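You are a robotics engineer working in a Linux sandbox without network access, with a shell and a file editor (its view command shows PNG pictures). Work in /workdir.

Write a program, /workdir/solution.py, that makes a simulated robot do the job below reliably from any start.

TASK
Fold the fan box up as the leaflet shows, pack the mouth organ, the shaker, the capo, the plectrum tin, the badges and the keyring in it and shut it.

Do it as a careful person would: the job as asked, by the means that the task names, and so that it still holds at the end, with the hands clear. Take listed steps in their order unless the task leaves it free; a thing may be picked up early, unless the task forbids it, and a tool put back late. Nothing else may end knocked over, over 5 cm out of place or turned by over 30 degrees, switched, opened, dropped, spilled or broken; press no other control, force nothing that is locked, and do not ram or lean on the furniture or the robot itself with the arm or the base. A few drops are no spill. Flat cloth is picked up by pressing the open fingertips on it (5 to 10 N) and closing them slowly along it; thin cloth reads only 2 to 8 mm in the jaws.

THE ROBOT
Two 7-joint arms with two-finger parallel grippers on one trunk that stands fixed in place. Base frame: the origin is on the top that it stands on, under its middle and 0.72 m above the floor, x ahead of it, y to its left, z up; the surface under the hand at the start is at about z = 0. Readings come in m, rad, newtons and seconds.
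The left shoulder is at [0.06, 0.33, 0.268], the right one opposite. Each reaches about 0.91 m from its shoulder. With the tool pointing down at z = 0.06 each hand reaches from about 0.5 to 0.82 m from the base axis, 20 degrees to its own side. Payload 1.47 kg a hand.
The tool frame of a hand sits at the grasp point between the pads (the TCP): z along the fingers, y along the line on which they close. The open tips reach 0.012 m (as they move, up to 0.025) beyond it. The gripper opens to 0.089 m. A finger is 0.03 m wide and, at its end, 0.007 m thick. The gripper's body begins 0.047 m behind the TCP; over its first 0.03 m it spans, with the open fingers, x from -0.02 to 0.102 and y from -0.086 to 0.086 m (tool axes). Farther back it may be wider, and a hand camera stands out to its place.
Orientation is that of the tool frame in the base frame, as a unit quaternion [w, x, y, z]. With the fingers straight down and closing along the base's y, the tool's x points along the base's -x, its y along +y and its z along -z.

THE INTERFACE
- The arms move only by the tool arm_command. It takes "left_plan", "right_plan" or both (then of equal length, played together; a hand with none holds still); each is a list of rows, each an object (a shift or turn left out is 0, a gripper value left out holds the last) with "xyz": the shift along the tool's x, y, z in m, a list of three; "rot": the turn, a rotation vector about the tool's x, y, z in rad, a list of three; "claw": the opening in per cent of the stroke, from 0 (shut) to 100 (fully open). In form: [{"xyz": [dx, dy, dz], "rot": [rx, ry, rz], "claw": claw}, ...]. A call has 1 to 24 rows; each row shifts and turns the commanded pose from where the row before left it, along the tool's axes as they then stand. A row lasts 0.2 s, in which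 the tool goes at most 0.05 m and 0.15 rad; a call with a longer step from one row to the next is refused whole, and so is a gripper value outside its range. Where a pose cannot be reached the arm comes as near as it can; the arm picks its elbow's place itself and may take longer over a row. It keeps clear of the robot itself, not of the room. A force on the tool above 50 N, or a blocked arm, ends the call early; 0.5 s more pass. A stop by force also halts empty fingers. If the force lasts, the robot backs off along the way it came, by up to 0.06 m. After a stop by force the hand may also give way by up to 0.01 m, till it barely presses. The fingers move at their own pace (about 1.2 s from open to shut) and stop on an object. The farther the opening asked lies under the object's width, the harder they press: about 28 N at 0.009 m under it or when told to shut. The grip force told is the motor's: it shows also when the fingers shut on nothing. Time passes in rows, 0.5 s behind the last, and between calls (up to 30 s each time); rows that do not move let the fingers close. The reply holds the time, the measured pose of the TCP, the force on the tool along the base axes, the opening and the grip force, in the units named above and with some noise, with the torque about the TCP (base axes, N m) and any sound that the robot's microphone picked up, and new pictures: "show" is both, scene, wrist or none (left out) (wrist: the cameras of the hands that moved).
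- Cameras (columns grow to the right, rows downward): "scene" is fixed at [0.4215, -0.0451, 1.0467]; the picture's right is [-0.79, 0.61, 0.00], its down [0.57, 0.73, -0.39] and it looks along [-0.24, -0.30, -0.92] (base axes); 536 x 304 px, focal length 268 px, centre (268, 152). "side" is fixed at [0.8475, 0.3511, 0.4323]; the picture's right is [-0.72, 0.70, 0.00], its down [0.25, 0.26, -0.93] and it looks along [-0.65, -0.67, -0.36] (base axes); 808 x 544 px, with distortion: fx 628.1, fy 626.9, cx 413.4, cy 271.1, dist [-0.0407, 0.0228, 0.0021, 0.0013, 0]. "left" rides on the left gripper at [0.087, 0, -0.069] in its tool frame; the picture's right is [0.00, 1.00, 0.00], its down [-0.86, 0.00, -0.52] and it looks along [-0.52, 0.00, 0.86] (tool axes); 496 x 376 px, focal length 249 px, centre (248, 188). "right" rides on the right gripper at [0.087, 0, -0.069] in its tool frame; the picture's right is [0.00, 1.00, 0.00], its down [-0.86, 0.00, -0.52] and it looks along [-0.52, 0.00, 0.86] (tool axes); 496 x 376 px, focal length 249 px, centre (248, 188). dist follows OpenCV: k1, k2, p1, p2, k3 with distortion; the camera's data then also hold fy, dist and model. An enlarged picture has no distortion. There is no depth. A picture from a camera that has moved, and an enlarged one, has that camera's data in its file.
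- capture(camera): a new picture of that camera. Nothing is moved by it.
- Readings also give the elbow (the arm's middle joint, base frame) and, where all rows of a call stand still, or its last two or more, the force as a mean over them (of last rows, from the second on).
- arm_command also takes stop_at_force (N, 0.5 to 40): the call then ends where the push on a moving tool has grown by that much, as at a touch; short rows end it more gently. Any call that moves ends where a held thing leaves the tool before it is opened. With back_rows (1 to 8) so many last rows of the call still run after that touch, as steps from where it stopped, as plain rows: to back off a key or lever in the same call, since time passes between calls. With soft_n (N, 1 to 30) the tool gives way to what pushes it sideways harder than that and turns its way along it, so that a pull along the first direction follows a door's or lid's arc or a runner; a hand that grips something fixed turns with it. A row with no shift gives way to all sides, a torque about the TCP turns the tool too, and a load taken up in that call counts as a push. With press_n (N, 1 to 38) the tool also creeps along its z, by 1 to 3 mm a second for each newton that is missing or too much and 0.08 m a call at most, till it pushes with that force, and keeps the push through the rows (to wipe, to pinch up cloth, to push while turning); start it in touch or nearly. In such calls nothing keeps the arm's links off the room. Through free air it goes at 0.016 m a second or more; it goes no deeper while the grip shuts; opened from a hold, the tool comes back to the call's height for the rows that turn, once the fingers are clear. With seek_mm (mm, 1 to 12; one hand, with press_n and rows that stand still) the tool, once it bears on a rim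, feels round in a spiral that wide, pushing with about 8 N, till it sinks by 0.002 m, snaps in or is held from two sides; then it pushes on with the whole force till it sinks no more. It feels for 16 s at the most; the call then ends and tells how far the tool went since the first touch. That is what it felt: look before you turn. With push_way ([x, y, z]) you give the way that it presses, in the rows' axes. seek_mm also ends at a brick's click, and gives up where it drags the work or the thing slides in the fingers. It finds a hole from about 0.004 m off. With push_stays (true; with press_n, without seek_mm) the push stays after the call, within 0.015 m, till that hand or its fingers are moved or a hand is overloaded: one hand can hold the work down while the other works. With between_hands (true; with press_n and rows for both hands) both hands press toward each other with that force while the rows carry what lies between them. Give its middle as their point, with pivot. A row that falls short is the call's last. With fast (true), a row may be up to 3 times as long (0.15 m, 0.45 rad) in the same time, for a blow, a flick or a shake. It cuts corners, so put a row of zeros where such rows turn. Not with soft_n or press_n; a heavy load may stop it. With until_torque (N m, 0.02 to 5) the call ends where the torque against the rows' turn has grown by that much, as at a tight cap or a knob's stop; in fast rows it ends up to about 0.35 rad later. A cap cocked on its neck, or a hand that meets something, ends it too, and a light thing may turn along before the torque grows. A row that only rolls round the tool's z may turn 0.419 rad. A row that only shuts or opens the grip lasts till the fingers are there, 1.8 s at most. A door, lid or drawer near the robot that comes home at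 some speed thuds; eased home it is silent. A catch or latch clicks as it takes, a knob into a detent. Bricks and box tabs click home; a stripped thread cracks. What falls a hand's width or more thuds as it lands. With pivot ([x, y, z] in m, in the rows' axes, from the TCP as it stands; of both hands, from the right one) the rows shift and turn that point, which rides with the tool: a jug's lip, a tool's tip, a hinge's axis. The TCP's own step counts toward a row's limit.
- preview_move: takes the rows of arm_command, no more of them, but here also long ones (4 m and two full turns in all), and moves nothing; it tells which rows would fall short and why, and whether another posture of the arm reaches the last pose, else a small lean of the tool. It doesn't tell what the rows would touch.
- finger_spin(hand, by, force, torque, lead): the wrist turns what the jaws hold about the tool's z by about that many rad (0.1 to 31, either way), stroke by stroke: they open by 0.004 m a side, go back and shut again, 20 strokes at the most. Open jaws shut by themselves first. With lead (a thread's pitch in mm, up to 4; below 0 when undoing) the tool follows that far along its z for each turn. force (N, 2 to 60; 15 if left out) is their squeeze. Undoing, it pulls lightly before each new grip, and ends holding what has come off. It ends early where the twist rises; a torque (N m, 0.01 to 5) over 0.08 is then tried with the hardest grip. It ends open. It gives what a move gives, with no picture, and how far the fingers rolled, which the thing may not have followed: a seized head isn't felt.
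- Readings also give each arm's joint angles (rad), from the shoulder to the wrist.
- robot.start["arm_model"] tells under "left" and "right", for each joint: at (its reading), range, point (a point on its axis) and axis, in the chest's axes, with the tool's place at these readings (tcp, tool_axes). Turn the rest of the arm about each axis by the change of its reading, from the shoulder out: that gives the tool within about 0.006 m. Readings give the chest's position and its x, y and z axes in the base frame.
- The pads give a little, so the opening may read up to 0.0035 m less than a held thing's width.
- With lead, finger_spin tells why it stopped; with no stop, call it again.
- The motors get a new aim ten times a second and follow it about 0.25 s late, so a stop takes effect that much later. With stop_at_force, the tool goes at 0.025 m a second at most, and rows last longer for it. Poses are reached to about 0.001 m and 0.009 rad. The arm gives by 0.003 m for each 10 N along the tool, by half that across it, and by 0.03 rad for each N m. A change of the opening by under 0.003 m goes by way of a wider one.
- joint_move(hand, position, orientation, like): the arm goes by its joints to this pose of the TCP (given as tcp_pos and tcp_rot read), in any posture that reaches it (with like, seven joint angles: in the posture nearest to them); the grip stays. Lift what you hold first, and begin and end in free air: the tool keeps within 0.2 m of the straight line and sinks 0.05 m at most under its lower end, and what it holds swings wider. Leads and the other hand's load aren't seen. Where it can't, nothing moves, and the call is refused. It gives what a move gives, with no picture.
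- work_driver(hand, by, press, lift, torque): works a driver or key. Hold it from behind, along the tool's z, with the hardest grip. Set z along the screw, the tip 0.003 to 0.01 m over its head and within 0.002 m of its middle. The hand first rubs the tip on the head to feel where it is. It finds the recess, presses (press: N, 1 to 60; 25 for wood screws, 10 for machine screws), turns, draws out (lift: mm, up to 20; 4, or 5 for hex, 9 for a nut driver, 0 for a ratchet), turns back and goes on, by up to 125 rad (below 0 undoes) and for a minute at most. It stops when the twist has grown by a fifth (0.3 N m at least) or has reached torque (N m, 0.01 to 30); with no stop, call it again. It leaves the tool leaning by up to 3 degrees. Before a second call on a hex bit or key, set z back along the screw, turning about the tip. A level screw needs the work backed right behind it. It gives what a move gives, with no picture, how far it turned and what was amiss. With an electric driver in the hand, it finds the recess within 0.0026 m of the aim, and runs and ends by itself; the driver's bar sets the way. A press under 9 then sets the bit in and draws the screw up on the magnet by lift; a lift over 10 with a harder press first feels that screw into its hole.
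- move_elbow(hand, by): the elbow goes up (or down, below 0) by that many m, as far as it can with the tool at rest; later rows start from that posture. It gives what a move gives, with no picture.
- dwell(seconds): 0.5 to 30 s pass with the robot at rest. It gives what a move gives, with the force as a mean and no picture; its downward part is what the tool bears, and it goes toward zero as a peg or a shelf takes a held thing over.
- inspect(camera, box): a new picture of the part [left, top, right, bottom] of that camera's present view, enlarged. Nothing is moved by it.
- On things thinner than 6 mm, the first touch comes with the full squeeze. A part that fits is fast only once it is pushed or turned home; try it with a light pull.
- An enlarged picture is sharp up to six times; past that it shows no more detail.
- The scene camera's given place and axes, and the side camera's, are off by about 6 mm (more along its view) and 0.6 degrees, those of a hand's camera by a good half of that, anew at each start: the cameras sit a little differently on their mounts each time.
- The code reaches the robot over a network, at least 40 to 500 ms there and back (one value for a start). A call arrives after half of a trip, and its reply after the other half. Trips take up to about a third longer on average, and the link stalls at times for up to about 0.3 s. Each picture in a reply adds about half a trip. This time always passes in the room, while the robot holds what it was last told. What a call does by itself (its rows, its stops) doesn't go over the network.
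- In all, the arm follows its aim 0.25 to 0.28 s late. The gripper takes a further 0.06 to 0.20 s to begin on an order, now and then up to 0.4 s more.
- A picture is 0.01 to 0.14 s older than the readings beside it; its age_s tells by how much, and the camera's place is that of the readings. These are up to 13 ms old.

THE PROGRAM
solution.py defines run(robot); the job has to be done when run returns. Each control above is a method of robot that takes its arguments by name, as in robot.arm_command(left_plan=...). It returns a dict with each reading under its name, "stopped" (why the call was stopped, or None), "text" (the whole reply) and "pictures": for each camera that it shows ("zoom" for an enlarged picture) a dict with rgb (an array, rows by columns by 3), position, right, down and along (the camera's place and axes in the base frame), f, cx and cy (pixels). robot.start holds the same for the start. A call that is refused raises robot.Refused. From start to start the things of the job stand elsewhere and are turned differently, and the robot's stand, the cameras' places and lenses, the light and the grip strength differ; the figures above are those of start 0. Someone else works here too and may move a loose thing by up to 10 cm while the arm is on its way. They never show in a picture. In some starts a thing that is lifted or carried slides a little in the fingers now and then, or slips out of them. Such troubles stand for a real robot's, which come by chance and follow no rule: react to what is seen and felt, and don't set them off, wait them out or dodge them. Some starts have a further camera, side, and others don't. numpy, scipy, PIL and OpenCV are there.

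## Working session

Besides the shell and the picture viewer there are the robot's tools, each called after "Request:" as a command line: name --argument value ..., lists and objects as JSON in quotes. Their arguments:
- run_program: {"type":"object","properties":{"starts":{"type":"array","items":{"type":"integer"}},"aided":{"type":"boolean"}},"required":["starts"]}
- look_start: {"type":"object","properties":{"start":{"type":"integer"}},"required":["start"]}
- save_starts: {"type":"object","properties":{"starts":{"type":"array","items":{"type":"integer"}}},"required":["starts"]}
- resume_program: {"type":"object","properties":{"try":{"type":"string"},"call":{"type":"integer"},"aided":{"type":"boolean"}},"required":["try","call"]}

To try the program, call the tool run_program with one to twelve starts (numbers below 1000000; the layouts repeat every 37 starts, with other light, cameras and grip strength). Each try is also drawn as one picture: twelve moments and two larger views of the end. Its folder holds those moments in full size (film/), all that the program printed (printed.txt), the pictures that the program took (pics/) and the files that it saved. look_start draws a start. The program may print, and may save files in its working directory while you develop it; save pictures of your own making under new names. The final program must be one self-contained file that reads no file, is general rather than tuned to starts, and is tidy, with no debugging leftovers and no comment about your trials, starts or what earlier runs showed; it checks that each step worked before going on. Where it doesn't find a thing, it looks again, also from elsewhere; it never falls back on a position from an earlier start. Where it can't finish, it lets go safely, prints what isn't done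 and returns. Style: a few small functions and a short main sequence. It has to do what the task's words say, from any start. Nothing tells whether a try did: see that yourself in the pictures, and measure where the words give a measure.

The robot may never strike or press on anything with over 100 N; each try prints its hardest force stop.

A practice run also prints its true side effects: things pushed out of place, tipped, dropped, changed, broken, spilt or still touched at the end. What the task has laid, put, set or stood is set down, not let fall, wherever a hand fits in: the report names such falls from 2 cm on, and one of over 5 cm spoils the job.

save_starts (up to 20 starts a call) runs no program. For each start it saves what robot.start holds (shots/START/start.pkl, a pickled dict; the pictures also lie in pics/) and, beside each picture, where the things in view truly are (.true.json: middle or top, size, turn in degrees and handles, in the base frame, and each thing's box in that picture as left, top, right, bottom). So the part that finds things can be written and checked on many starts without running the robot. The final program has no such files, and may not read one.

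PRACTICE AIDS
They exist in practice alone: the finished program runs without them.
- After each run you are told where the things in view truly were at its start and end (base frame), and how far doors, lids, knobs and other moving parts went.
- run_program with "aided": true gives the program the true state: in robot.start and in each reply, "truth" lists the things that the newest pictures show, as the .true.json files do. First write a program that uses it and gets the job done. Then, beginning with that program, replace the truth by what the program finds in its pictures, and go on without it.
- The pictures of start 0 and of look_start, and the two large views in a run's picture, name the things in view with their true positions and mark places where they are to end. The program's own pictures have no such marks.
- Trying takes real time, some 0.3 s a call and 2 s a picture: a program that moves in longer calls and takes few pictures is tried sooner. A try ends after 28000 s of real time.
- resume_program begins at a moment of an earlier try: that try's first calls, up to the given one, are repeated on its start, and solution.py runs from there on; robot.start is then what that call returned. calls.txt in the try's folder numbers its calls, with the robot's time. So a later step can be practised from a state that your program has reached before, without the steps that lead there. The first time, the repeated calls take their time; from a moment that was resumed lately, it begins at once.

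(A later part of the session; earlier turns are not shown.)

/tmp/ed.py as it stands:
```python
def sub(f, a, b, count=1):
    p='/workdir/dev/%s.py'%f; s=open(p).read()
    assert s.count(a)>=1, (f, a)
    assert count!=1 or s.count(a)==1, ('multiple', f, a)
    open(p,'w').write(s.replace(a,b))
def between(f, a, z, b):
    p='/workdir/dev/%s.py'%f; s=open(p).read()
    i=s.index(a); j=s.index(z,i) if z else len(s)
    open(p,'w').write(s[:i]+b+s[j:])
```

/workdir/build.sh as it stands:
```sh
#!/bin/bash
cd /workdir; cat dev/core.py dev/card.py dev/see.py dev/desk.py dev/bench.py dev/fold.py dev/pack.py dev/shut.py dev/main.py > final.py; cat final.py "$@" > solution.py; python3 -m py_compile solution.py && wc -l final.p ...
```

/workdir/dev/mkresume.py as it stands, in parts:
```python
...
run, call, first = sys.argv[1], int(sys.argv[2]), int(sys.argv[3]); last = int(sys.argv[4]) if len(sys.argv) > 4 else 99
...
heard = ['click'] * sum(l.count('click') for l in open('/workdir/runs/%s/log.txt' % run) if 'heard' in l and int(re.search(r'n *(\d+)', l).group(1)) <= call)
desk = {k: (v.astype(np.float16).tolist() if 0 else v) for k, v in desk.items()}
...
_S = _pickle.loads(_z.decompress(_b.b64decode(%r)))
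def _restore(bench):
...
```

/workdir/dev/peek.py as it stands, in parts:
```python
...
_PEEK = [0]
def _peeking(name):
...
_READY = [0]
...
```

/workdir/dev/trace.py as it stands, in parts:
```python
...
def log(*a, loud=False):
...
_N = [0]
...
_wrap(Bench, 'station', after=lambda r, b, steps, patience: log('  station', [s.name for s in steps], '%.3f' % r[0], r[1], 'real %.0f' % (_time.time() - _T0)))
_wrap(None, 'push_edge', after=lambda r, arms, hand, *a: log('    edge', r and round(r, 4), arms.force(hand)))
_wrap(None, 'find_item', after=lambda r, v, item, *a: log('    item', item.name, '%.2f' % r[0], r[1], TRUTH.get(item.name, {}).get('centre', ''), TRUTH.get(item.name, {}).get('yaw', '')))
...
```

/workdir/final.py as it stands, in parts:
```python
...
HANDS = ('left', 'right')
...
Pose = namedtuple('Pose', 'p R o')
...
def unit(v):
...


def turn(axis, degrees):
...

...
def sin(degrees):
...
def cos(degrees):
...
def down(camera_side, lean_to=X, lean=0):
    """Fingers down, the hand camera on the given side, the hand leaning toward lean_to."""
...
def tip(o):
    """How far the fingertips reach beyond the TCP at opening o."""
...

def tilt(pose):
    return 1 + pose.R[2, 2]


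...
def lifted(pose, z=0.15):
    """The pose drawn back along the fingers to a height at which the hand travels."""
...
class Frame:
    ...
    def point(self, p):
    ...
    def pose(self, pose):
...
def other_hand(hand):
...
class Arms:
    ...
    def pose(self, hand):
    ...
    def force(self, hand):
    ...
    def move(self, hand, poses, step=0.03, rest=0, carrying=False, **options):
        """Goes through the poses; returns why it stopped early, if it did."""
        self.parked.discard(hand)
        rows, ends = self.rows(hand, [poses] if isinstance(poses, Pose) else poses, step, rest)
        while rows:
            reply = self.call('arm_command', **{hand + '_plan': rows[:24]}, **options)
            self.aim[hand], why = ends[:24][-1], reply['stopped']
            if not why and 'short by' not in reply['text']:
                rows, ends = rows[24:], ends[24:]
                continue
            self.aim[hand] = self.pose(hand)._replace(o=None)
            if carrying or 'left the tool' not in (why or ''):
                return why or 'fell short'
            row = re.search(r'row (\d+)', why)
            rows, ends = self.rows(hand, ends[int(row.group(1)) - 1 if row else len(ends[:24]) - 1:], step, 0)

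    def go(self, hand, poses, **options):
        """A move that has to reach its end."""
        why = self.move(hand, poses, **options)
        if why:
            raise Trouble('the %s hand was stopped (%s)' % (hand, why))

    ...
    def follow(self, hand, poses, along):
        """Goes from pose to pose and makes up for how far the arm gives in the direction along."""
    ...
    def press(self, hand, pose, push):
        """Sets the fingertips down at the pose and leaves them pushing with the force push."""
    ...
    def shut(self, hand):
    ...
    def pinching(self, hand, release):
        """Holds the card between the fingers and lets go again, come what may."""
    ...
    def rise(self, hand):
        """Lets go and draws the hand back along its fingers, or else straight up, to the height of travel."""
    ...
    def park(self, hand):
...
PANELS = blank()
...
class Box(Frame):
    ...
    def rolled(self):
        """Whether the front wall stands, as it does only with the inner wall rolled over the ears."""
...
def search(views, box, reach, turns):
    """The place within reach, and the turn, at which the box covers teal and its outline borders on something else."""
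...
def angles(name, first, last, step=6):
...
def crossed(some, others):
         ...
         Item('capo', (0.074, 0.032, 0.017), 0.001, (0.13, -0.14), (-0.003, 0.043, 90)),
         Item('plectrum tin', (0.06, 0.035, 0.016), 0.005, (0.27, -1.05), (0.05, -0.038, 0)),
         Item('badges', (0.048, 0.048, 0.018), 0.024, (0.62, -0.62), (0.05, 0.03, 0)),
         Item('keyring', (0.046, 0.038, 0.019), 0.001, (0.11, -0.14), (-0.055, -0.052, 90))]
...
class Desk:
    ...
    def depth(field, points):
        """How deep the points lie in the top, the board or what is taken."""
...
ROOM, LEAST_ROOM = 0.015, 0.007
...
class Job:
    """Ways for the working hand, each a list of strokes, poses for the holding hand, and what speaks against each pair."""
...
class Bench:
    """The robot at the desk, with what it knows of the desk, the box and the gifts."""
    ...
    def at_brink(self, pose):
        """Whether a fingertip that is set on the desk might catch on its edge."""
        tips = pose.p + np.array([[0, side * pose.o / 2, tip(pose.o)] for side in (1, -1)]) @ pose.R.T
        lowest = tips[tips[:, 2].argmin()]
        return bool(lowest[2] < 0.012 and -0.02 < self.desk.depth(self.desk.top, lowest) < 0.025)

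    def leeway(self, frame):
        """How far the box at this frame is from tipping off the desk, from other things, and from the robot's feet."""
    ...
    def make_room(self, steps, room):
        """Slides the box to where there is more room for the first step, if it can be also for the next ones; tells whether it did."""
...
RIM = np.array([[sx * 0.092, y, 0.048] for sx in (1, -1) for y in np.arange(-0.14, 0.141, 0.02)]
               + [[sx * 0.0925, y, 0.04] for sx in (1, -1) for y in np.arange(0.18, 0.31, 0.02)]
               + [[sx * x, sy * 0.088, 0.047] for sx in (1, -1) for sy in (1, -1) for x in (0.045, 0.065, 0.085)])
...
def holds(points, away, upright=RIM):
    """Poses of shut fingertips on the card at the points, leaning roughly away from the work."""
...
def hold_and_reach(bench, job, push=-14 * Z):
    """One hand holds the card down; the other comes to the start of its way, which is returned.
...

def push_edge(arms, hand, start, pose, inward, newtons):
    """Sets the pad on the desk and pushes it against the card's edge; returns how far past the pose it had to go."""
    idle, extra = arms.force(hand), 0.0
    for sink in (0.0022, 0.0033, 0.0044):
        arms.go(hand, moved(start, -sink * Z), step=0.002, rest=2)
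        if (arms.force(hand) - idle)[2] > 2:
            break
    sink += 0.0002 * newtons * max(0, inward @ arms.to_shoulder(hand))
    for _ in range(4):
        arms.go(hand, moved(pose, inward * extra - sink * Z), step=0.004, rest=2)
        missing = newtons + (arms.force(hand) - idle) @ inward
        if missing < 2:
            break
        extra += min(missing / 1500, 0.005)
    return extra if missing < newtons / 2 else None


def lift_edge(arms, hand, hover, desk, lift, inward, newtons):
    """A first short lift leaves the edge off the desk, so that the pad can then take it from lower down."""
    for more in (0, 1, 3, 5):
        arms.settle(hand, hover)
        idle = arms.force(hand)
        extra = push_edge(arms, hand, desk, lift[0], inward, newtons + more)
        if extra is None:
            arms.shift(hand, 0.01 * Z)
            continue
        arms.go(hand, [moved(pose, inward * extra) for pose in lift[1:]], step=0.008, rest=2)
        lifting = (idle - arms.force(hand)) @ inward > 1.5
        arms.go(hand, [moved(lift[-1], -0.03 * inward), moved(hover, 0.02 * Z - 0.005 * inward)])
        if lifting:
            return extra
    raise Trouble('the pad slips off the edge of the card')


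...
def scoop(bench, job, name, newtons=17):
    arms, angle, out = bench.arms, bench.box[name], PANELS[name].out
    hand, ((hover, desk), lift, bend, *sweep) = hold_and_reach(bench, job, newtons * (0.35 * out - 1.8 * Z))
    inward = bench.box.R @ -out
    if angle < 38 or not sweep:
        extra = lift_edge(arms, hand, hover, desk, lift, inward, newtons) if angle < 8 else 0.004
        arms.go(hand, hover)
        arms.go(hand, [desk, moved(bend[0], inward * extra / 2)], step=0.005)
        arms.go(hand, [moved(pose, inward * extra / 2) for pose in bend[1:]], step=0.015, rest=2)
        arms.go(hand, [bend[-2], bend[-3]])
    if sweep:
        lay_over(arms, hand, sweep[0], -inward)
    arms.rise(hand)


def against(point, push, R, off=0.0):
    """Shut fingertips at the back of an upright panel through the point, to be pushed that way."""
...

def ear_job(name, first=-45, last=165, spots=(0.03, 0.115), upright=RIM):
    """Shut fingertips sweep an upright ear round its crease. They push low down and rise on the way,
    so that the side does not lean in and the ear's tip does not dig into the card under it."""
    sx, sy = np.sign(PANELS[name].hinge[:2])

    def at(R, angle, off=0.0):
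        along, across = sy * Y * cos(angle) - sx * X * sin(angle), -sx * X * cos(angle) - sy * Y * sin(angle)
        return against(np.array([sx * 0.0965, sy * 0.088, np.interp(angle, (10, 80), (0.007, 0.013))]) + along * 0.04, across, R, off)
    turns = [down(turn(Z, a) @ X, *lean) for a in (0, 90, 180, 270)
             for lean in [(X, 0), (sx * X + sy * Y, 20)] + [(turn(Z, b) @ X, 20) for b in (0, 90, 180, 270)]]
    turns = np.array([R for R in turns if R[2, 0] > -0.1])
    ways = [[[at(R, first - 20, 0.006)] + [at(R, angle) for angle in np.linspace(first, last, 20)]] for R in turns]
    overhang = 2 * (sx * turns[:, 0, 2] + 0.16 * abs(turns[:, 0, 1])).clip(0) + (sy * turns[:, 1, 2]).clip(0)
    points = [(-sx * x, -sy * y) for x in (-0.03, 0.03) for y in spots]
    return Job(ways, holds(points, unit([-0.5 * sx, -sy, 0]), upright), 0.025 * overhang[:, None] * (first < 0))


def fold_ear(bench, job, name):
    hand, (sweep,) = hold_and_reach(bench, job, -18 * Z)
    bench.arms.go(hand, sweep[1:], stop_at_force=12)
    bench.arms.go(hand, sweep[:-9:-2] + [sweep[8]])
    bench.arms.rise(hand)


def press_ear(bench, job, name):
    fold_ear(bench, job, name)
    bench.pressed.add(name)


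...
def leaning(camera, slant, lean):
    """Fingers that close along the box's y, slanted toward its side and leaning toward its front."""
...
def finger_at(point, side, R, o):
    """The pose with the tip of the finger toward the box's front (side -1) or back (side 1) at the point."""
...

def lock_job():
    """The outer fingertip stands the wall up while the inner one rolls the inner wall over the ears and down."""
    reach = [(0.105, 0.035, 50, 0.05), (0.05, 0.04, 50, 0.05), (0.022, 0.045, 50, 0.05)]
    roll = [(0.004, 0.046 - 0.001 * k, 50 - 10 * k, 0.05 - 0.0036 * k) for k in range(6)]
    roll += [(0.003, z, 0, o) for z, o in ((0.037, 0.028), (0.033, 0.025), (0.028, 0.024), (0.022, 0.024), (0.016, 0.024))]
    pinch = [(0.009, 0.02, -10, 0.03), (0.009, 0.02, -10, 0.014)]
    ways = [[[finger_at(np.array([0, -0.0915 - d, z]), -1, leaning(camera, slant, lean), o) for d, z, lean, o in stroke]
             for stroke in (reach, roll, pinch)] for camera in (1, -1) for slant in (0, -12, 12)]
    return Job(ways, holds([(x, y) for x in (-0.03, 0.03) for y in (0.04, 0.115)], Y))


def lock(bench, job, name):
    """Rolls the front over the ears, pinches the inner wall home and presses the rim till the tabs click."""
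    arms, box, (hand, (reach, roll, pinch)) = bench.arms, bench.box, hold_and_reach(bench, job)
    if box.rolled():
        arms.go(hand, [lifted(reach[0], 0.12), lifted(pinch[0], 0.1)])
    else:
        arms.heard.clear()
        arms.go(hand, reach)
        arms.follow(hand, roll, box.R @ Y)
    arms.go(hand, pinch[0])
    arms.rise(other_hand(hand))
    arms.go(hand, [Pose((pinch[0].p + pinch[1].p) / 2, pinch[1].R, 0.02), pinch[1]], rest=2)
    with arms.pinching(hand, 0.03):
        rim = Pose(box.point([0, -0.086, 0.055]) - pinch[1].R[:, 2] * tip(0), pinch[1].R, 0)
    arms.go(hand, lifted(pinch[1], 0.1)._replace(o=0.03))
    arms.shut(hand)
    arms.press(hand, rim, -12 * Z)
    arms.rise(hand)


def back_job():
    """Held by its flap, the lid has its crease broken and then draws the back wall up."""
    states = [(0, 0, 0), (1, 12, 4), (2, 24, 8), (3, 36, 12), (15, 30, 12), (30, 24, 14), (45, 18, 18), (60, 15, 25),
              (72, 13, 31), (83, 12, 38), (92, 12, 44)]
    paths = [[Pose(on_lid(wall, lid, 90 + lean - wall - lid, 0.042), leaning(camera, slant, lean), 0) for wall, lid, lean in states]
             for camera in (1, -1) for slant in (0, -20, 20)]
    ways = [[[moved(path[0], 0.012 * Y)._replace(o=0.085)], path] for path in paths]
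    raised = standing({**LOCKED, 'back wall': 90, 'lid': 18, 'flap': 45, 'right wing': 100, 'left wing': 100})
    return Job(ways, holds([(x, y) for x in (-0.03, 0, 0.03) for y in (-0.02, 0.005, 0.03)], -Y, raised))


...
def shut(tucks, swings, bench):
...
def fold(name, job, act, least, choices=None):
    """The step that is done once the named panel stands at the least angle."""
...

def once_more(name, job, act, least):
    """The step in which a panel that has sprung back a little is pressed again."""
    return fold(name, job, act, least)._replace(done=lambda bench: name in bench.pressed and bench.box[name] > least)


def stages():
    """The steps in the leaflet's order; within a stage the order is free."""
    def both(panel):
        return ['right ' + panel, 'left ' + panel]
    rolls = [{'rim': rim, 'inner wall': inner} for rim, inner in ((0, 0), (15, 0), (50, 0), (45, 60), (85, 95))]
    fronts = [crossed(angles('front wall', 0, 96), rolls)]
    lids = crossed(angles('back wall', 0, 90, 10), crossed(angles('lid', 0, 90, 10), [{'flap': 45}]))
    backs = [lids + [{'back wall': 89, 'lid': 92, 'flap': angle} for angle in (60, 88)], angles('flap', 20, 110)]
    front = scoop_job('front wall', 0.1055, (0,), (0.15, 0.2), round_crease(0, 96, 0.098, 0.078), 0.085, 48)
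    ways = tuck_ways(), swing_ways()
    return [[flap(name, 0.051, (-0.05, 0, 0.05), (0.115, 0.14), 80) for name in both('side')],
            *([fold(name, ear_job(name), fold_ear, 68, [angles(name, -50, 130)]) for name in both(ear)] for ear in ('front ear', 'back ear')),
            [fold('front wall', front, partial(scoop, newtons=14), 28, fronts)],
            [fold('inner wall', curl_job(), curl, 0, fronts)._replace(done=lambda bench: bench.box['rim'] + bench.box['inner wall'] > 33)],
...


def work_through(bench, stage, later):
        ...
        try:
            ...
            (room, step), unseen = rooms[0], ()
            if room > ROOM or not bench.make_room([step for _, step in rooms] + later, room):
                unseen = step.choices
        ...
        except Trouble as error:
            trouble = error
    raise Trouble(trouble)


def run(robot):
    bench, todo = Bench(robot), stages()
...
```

```bash
cd /workdir && cat > /tmp/e.py <<'EOF'
exec(open('/tmp/ed.py').read())
# holder is pressed down again after a stop
sub('core', '''        while rows:
            reply = self.call('arm_command', **{hand + '_plan': rows[:24]}, **options)
''', '''        while rows:
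            holding = self.force(other)[2]
            reply = self.call('arm_command', **{hand + '_plan': rows[:24]}, **options)
''')
sub('core', '''        self.parked.discard(hand)
        rows, ends = self.rows(hand, [poses] if isinstance(poses, Pose) else poses, step, rest)
''', '''        self.parked.discard(hand)
        other, (rows, ends) = other_hand(hand), self.rows(hand, [poses] if isinstance(poses, Pose) else poses, step, rest)
''')
sub('core', '''            row = re.search(r'row (\\d+)', why)
''', '''            if holding > 8 and self.force(other)[2] < 4:
                self.hold_again(other)
            row = re.search(r'row (\\d+)', why)
''')
sub('core', '''    def go(self, hand, poses, **options):''', '''    def hold_again(self, hand):
        """A stop makes both hands give way; this takes one back to where it pressed."""
        pressing, self.aim[hand] = self.aim[hand], self.pose(hand)._replace(o=self.aim[hand].o)
        self.go(hand, pressing, step=0.0025, rest=1)

    def go(self, hand, poses, **options):''')
# no sinking beyond the desk's edge
sub('fold', '''def push_edge(arms, hand, start, pose, inward, newtons):
    """Sets the pad on the desk and pushes it against the card's edge; returns how far past the pose it had to go."""
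    idle, extra = arms.force(hand), 0.0
    for sink in (0.0022, 0.0033, 0.0044):
''', '''def push_edge(bench, hand, start, pose, inward, newtons):
    """Sets the pad on the desk and pushes it against the card's edge; returns how far past the pose it had to go."""
    arms, on_desk = bench.arms, bench.desk.depth(bench.desk.top, lower_tip(start)) > 0
    idle, extra = arms.force(hand), 0.0
    for sink in (0.0022, 0.0033, 0.0044) if on_desk else (0.0005,):
''')
sub('fold', '''def lift_edge(arms, hand, hover, desk, lift, inward, newtons):
    """A first short lift leaves the edge off the desk, so that the pad can then take it from lower down."""
''', '''def lift_edge(bench, hand, hover, desk, lift, inward, newtons):
    """A first short lift leaves the edge off the desk, so that the pad can then take it from lower down."""
    arms = bench.arms
''')
sub('fold', 'extra = push_edge(arms, hand, desk', 'extra = push_edge(bench, hand, desk')
sub('fold', 'extra = lift_edge(arms, hand,', 'extra = lift_edge(bench, hand,')
sub('trace', "after=lambda r, arms, hand, *a: log('    edge', r and round(r, 4), arms.force(hand))", "after=lambda r, b, hand, *a: log('    edge', r and round(r, 4), b.arms.force(hand))")
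sub('bench', '''        tips = pose.p + np.array([[0, side * pose.o / 2, tip(pose.o)] for side in (1, -1)]) @ pose.R.T
        lowest = tips[tips[:, 2].argmin()]
        return bool(lowest[2] < 0.012 and -0.02 < self.desk.depth(self.desk.top, lowest) < 0.025)
''', '''        return bool(lower_tip(pose)[2] < 0.012 and -0.02 < self.desk.depth(self.desk.top, lower_tip(pose)) < 0.025)
''')
sub('core', '''def tilt(pose):''', '''def lower_tip(pose):
    return pose.p + pose.R @ [0, -np.sign(pose.R[2, 1]) * pose.o / 2, tip(pose.o)]


def tilt(pose):''')
# ears
between('fold', 'def ear_job(', 'def press_ear(', '''def ear_job(name, first=-45, last=165, spots=(0.03, 0.115), upright=RIM):
    """Shut fingertips sweep an upright ear round its crease. They never overhang it, push low down and rise
    on the way, so that the side does not lean in and the ear's tip does not dig into the card under it."""
    sx, sy = np.sign(PANELS[name].hinge[:2])

    def at(R, angle, off=0.0):
        along, across = sy * Y * cos(angle) - sx * X * sin(angle), -sx * X * cos(angle) - sy * Y * sin(angle)
        return against(np.array([sx * 0.0965, sy * 0.088, np.interp(angle, (40, 96), (0.007, 0.014))]) + along * 0.04, across, R, off)
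    leans = [(X, 0), (sx * X, 20), (sx * X + sy * Y, 20), (sy * Y, 20)] + [(-sx * X, 20)] * (first > 0)
    turns = [R for a in (0, 90, 180, 270) for lean in leans for R in [down(turn(Z, a) @ X, *lean)] if R[2, 0] > -0.1]
    ways = [[[at(R, first - 20, 0.006)] + [at(R, angle) for angle in np.linspace(first, last, 20)]] for R in turns]
    points = [(-sx * x, -sy * y) for x in (-0.03, 0.03) for y in spots]
    return Job(ways, holds(points, unit([-0.5 * sx, -sy, 0]), upright), 0.008 * abs(np.array(turns)[:, :1, 1]))


def fold_ear(bench, job, name):
    hand, (sweep,) = hold_and_reach(bench, job, -18 * Z)
    bench.arms.go(hand, sweep[1:-3], stop_at_force=8)
    bench.arms.go(hand, sweep[-3:], stop_at_force=12)
    bench.arms.go(hand, sweep[:-9:-2] + [sweep[8]])
    bench.arms.rise(hand)


''')
sub('main', '''fold(name, ear_job(name), fold_ear, 68, [angles(name, -50, 130)])''', '''fold(name, ear_job(name), fold_ear, 68, ear_choices(name))''')
sub('main', '''def once_more(''', '''def ear_choices(name):
    return [crossed(angles(name, -50, 110, 8), angles(PANELS[name].parent, 74, 94, 10))]


def once_more(''')
sub('main', '''            if room > ROOM or not bench.make_room([step for _, step in rooms] + later, room):''',
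 '''            room *= bench.leeway(bench.box)[0] > -0.01
            if room > ROOM or not bench.make_room([step for _, step in rooms] + later, room):''')
sub('main', '''            trouble = error
''', '''            trouble = error
            for hand in HANDS:
                with suppress(Trouble):
                    bench.arms.park(hand)
''')
# lock
between('fold', 'def lock_job(', 'def back_job(', '''def lock_job():
    """The outer fingertip stands the wall up while the inner one rolls the inner wall over the ears and down.
    The pinch then rocks, so that the inner pad draws the tabs off the floor on their way to the slots."""
    reach = [(0.105, 0.035, 50, 0.05), (0.05, 0.04, 50, 0.05), (0.022, 0.045, 50, 0.05)]
    roll = [(0.004, 0.046 - 0.001 * k, 50 - 10 * k, 0.05 - 0.0036 * k) for k in range(6)]
    roll += [(0.003, z, 0, o) for z, o in ((0.037, 0.028), (0.033, 0.025), (0.028, 0.024), (0.022, 0.024), (0.016, 0.024))]

    def way(camera, slant):
        strokes = [[finger_at(np.array([0, -0.0915 - d, z]), -1, leaning(camera, slant, lean), o) for d, z, lean, o in stroke] for stroke in (reach, roll)]
        return strokes + [[Pose(np.array([0, -0.0875, 0.035]) - 0.008 * R[:, 2], R, 0.034) for lean in (-17, -4) for R in [leaning(camera, slant, lean)]]]
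    return Job([way(camera, slant) for camera in (1, -1) for slant in (0, -12, 12)], holds([(x, y) for x in (-0.03, 0.03) for y in (0.04, 0.115)], Y))


def pinch_home(bench, hand, tilted, upright):
    """Pinches the inner wall home and presses the rim till the tabs click."""
    arms = bench.arms
    arms.go(hand, tilted)
    arms.rise(other_hand(hand))
    arms.go(hand, tilted._replace(o=0.02), rest=2)
    with arms.pinching(hand, upright.o):
        arms.go(hand, Pose(upright.p, upright.R, 0), step=0.0005, rest=2)
    arms.go(hand, lifted(upright, 0.1))
    arms.shut(hand)
    arms.press(hand, Pose(bench.box.point([0, -0.087, 0.055]) - upright.R[:, 2] * tip(0), upright.R, 0), -12 * Z)
    arms.rise(hand)


def lock(bench, job, name):
    arms, (hand, (reach, roll, (tilted, upright))) = bench.arms, hold_and_reach(bench, job)
    if bench.box.rolled():
        arms.go(hand, [lifted(reach[0], 0.12), lifted(upright, 0.1)._replace(o=0.045)])
        arms.go(hand, upright._replace(o=0.045), stop_at_force=8)
    else:
        arms.heard.clear()
        arms.go(hand, reach)
        arms.follow(hand, roll, bench.box.R @ Y)
    pinch_home(bench, hand, tilted, upright)


''')
sub('desk', '(0.05, -0.038, 0)', '(0.052, -0.04, 90)')
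sub('desk', '(0.05, 0.03, 0)', '(0.05, 0.036, 0)')
EOF
python3 /tmp/e.py; ./build.sh; cat > /tmp/p.py <<'EOF'
_peeking('pinch_home'); _READY[0]=1
def run(robot):
    _N[0] = 323
    robot.start['arm_model'] = _S['model']
    bench = Bench(robot); bench.look = lambda *a: None; _restore(bench)
    way = lock_job().ways[0]
    bench.arms.aim['right'] = bench.arms.aim['right']._replace(o=None)
    pinch_home(bench, 'right', *[bench.box.pose(p) for p in way[2]])
    log('END')
EOF
python3 dev/mkresume.py 061_start0 322 6 6 dev/peek.py /tmp/p.py
```

```text
1586 final.py
1586 final.py
```

Request:
resume_program --try "061_start0" --call 322 --aided true

```text
start 0: the program ran to its end; ended at 672 s after 26 calls; force stops 0; side effects: none; picture: runs/062_start0/film.png
truly, at the start (base frame, m): fan box middle [0.315, -0.147, 0.002], turned 61.0 degrees; mouth organ middle [0.172, -0.589, 0.019], turned -21.0 degrees; fan box inside top [0.313, -0.146, 0.003], turned 61.0 degrees; shaker middle [0.235, -0.442, 0.018], turned -20.0 degrees; capo middle [0.204, -0.515, 0.017], turned -25.0 degrees; plectrum tin middle [0.274, -0.632, 0.016], turned -26.0 degrees; badges middle [0.336, -0.485, 0.017], turned -23.0 degrees; keyring middle [0.305, -0.558, 0.018], turned -19.0 degrees; lead tester power switch middle [0.025, -0.928, 0.122], turned to -0.0 degrees (shut 0.0, open 50.0); fan box right side middle [0.374, -0.04, 0.002], turned to 0.0 degrees (shut 90.0, open 0.0); fan box right front ear middle [0.477, -0.097, 0.002], turned to -0.0 degrees (shut 90.0, open 0.0); fan box right back ear middle [0.272, 0.017, 0.002], turned to 0.0 degrees (shut 90.0, open 0.0); fan box front wall middle [0.417, -0.204, 0.002], turned to -0.0 degrees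 (shut 90.0, open 0.0); fan box wall top middle [0.443, -0.218, 0.002], turned to -0.0 degrees (shut 90.0, open 0.0); fan box back wall middle [0.212, -0.09, 0.002], turned to -0.0 degrees (shut 90.0, open 0.0); fan box inner wall middle [0.468, -0.231, 0.002], turned to 0.0 degrees (shut 90.0, open 0.0)
truly, at the end (base frame, m): fan box middle [0.297, -0.037, 0.002], turned 40.0 degrees; mouth organ middle [0.172, -0.589, 0.019], turned -21.0 degrees; fan box inside top [0.296, -0.036, 0.003], turned 40.0 degrees; shaker middle [0.235, -0.442, 0.018], turned -20.0 degrees; capo middle [0.204, -0.515, 0.017], turned -25.0 degrees; plectrum tin middle [0.274, -0.632, 0.016], turned -26.0 degrees; badges middle [0.336, -0.485, 0.017], turned -23.0 degrees; keyring middle [0.305, -0.558, 0.018], turned -19.0 degrees; fan box wall top middle [0.353, -0.106, 0.053], turned to 80.6 degrees (shut 90.0, open 0.0); fan box inner wall middle [0.351, -0.103, 0.029], turned to 98.5 degrees (shut 90.0, open 0.0); fan box front wall middle [0.355, -0.108, 0.027], turned to 89.5 degrees (shut 90.0, open 0.0); fan box right back ear middle [0.29, 0.077, 0.027], turned to 82.7 degrees (shut 90.0, open 0.0); fan box right front ear middle [0.405, -0.063, 0.027], turned to 89.6 degrees (shut 90.0, open 0.0); fan box left front ear middle [0.301, -0.148, 0.027], turned to 89.6 degrees (shut 90.0, open 0.0); fan box back wall middle [0.222, 0.053, 0.002], turned to -0.2 degrees (shut 90.0, open 0.0); fan box left back ear middle [0.185, -0.01, 0.027], turned to 82.7 degrees (shut 90.0, open 0.0)
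truly, parts that move: lead tester power switch turns from 0 (shut) to 50 (open) degrees: -0 at the start, -0 to -0 on the way, -0 at the end; fan box right side turns from 90 (shut) to 0 (open) degrees: 0 at the start, 0 to 161.5 on the way, 90.1 at the end; fan box right front ear turns from 90 (shut) to 0 (open) degrees: -0 at the start, -78.9 to 160.5 on the way, 89.6 at the end; fan box right back ear turns from 90 (shut) to 0 (open) degrees: 0 at the start, -78.9 to 162.2 on the way, 82.7 at the end; fan box front wall turns from 90 (shut) to 0 (open) degrees: -0 at the start, -1.2 to 90.6 on the way, 89.5 at the end; fan box wall top turns from 90 (shut) to 0 (open) degrees: -0 at the start, -0 to 98.2 on the way, 80.6 at the end; fan box back wall turns from 90 (shut) to 0 (open) degrees: -0 at the start, -0.2 to 1.3 on the way, -0.2 at the end; fan box inner wall turns from 90 (shut) to 0 (open) degrees: 0 at the start, -1.6 to 110.4 on the way, 98.5 at the end
```

```bash
cd /workdir && ls && wc -l dev/*.py && cat build.sh
```

```text
__pycache__
build.sh
dev
final.py
keep
last.sh
mk.sh
montage.py
pics
runs
shots
show.sh
solution.py
start0
tab.py
tab2.py
    53 dev/aid.py
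   216 dev/bench.py
   118 dev/card.py
   444 dev/core.py
   125 dev/desk.py
    22 dev/e1.py
    32 dev/e10.py
    49 dev/e11.py
    21 dev/e12.py
     6 dev/e13.py
    14 dev/e14.py
    21 dev/e15.py
     7 dev/e16.py
    10 dev/e17.py
    20 dev/e18.py
    16 dev/e19.py
    26 dev/e2.py
    21 dev/e20.py
    19 dev/e21.py
    27 dev/e22.py
    12 dev/e23.py
    30 dev/e24.py
    14 dev/e25.py
     3 dev/e26.py
    29 dev/e3.py
    36 dev/e30.py
    27 dev/e4.py
    25 dev/e5.py
    20 dev/e6.py
    23 dev/e7.py
    12 dev/e8.py
    12 dev/e9.py
   277 dev/fold.py
   215 dev/lib0.py
    86 dev/main.py
    40 dev/mkresume.py
   115 dev/pack.py
    18 dev/peek.py
   149 dev/see.py
    56 dev/shut.py
    14 dev/t_feas.py
    13 dev/t_guard.py
    25 dev/t_look.py
    30 dev/t_map.py
    13 dev/t_map2.py
    10 dev/t_out.py
    13 dev/t_out2.py
     7 dev/t_p2.py
    23 dev/t_reach.py
    18 dev/t_rect.py
    35 dev/t_see.py
    39 dev/t_seq.py
    76 dev/trace.py
  2782 total
#!/bin/bash
cd /workdir; cat dev/core.py dev/card.py dev/see.py dev/desk.py dev/bench.py dev/fold.py dev/pack.py dev/shut.py dev/main.py > final.py; cat final.py "$@" > solution.py; python3 -m py_compile solution.py && wc -l final.py
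```

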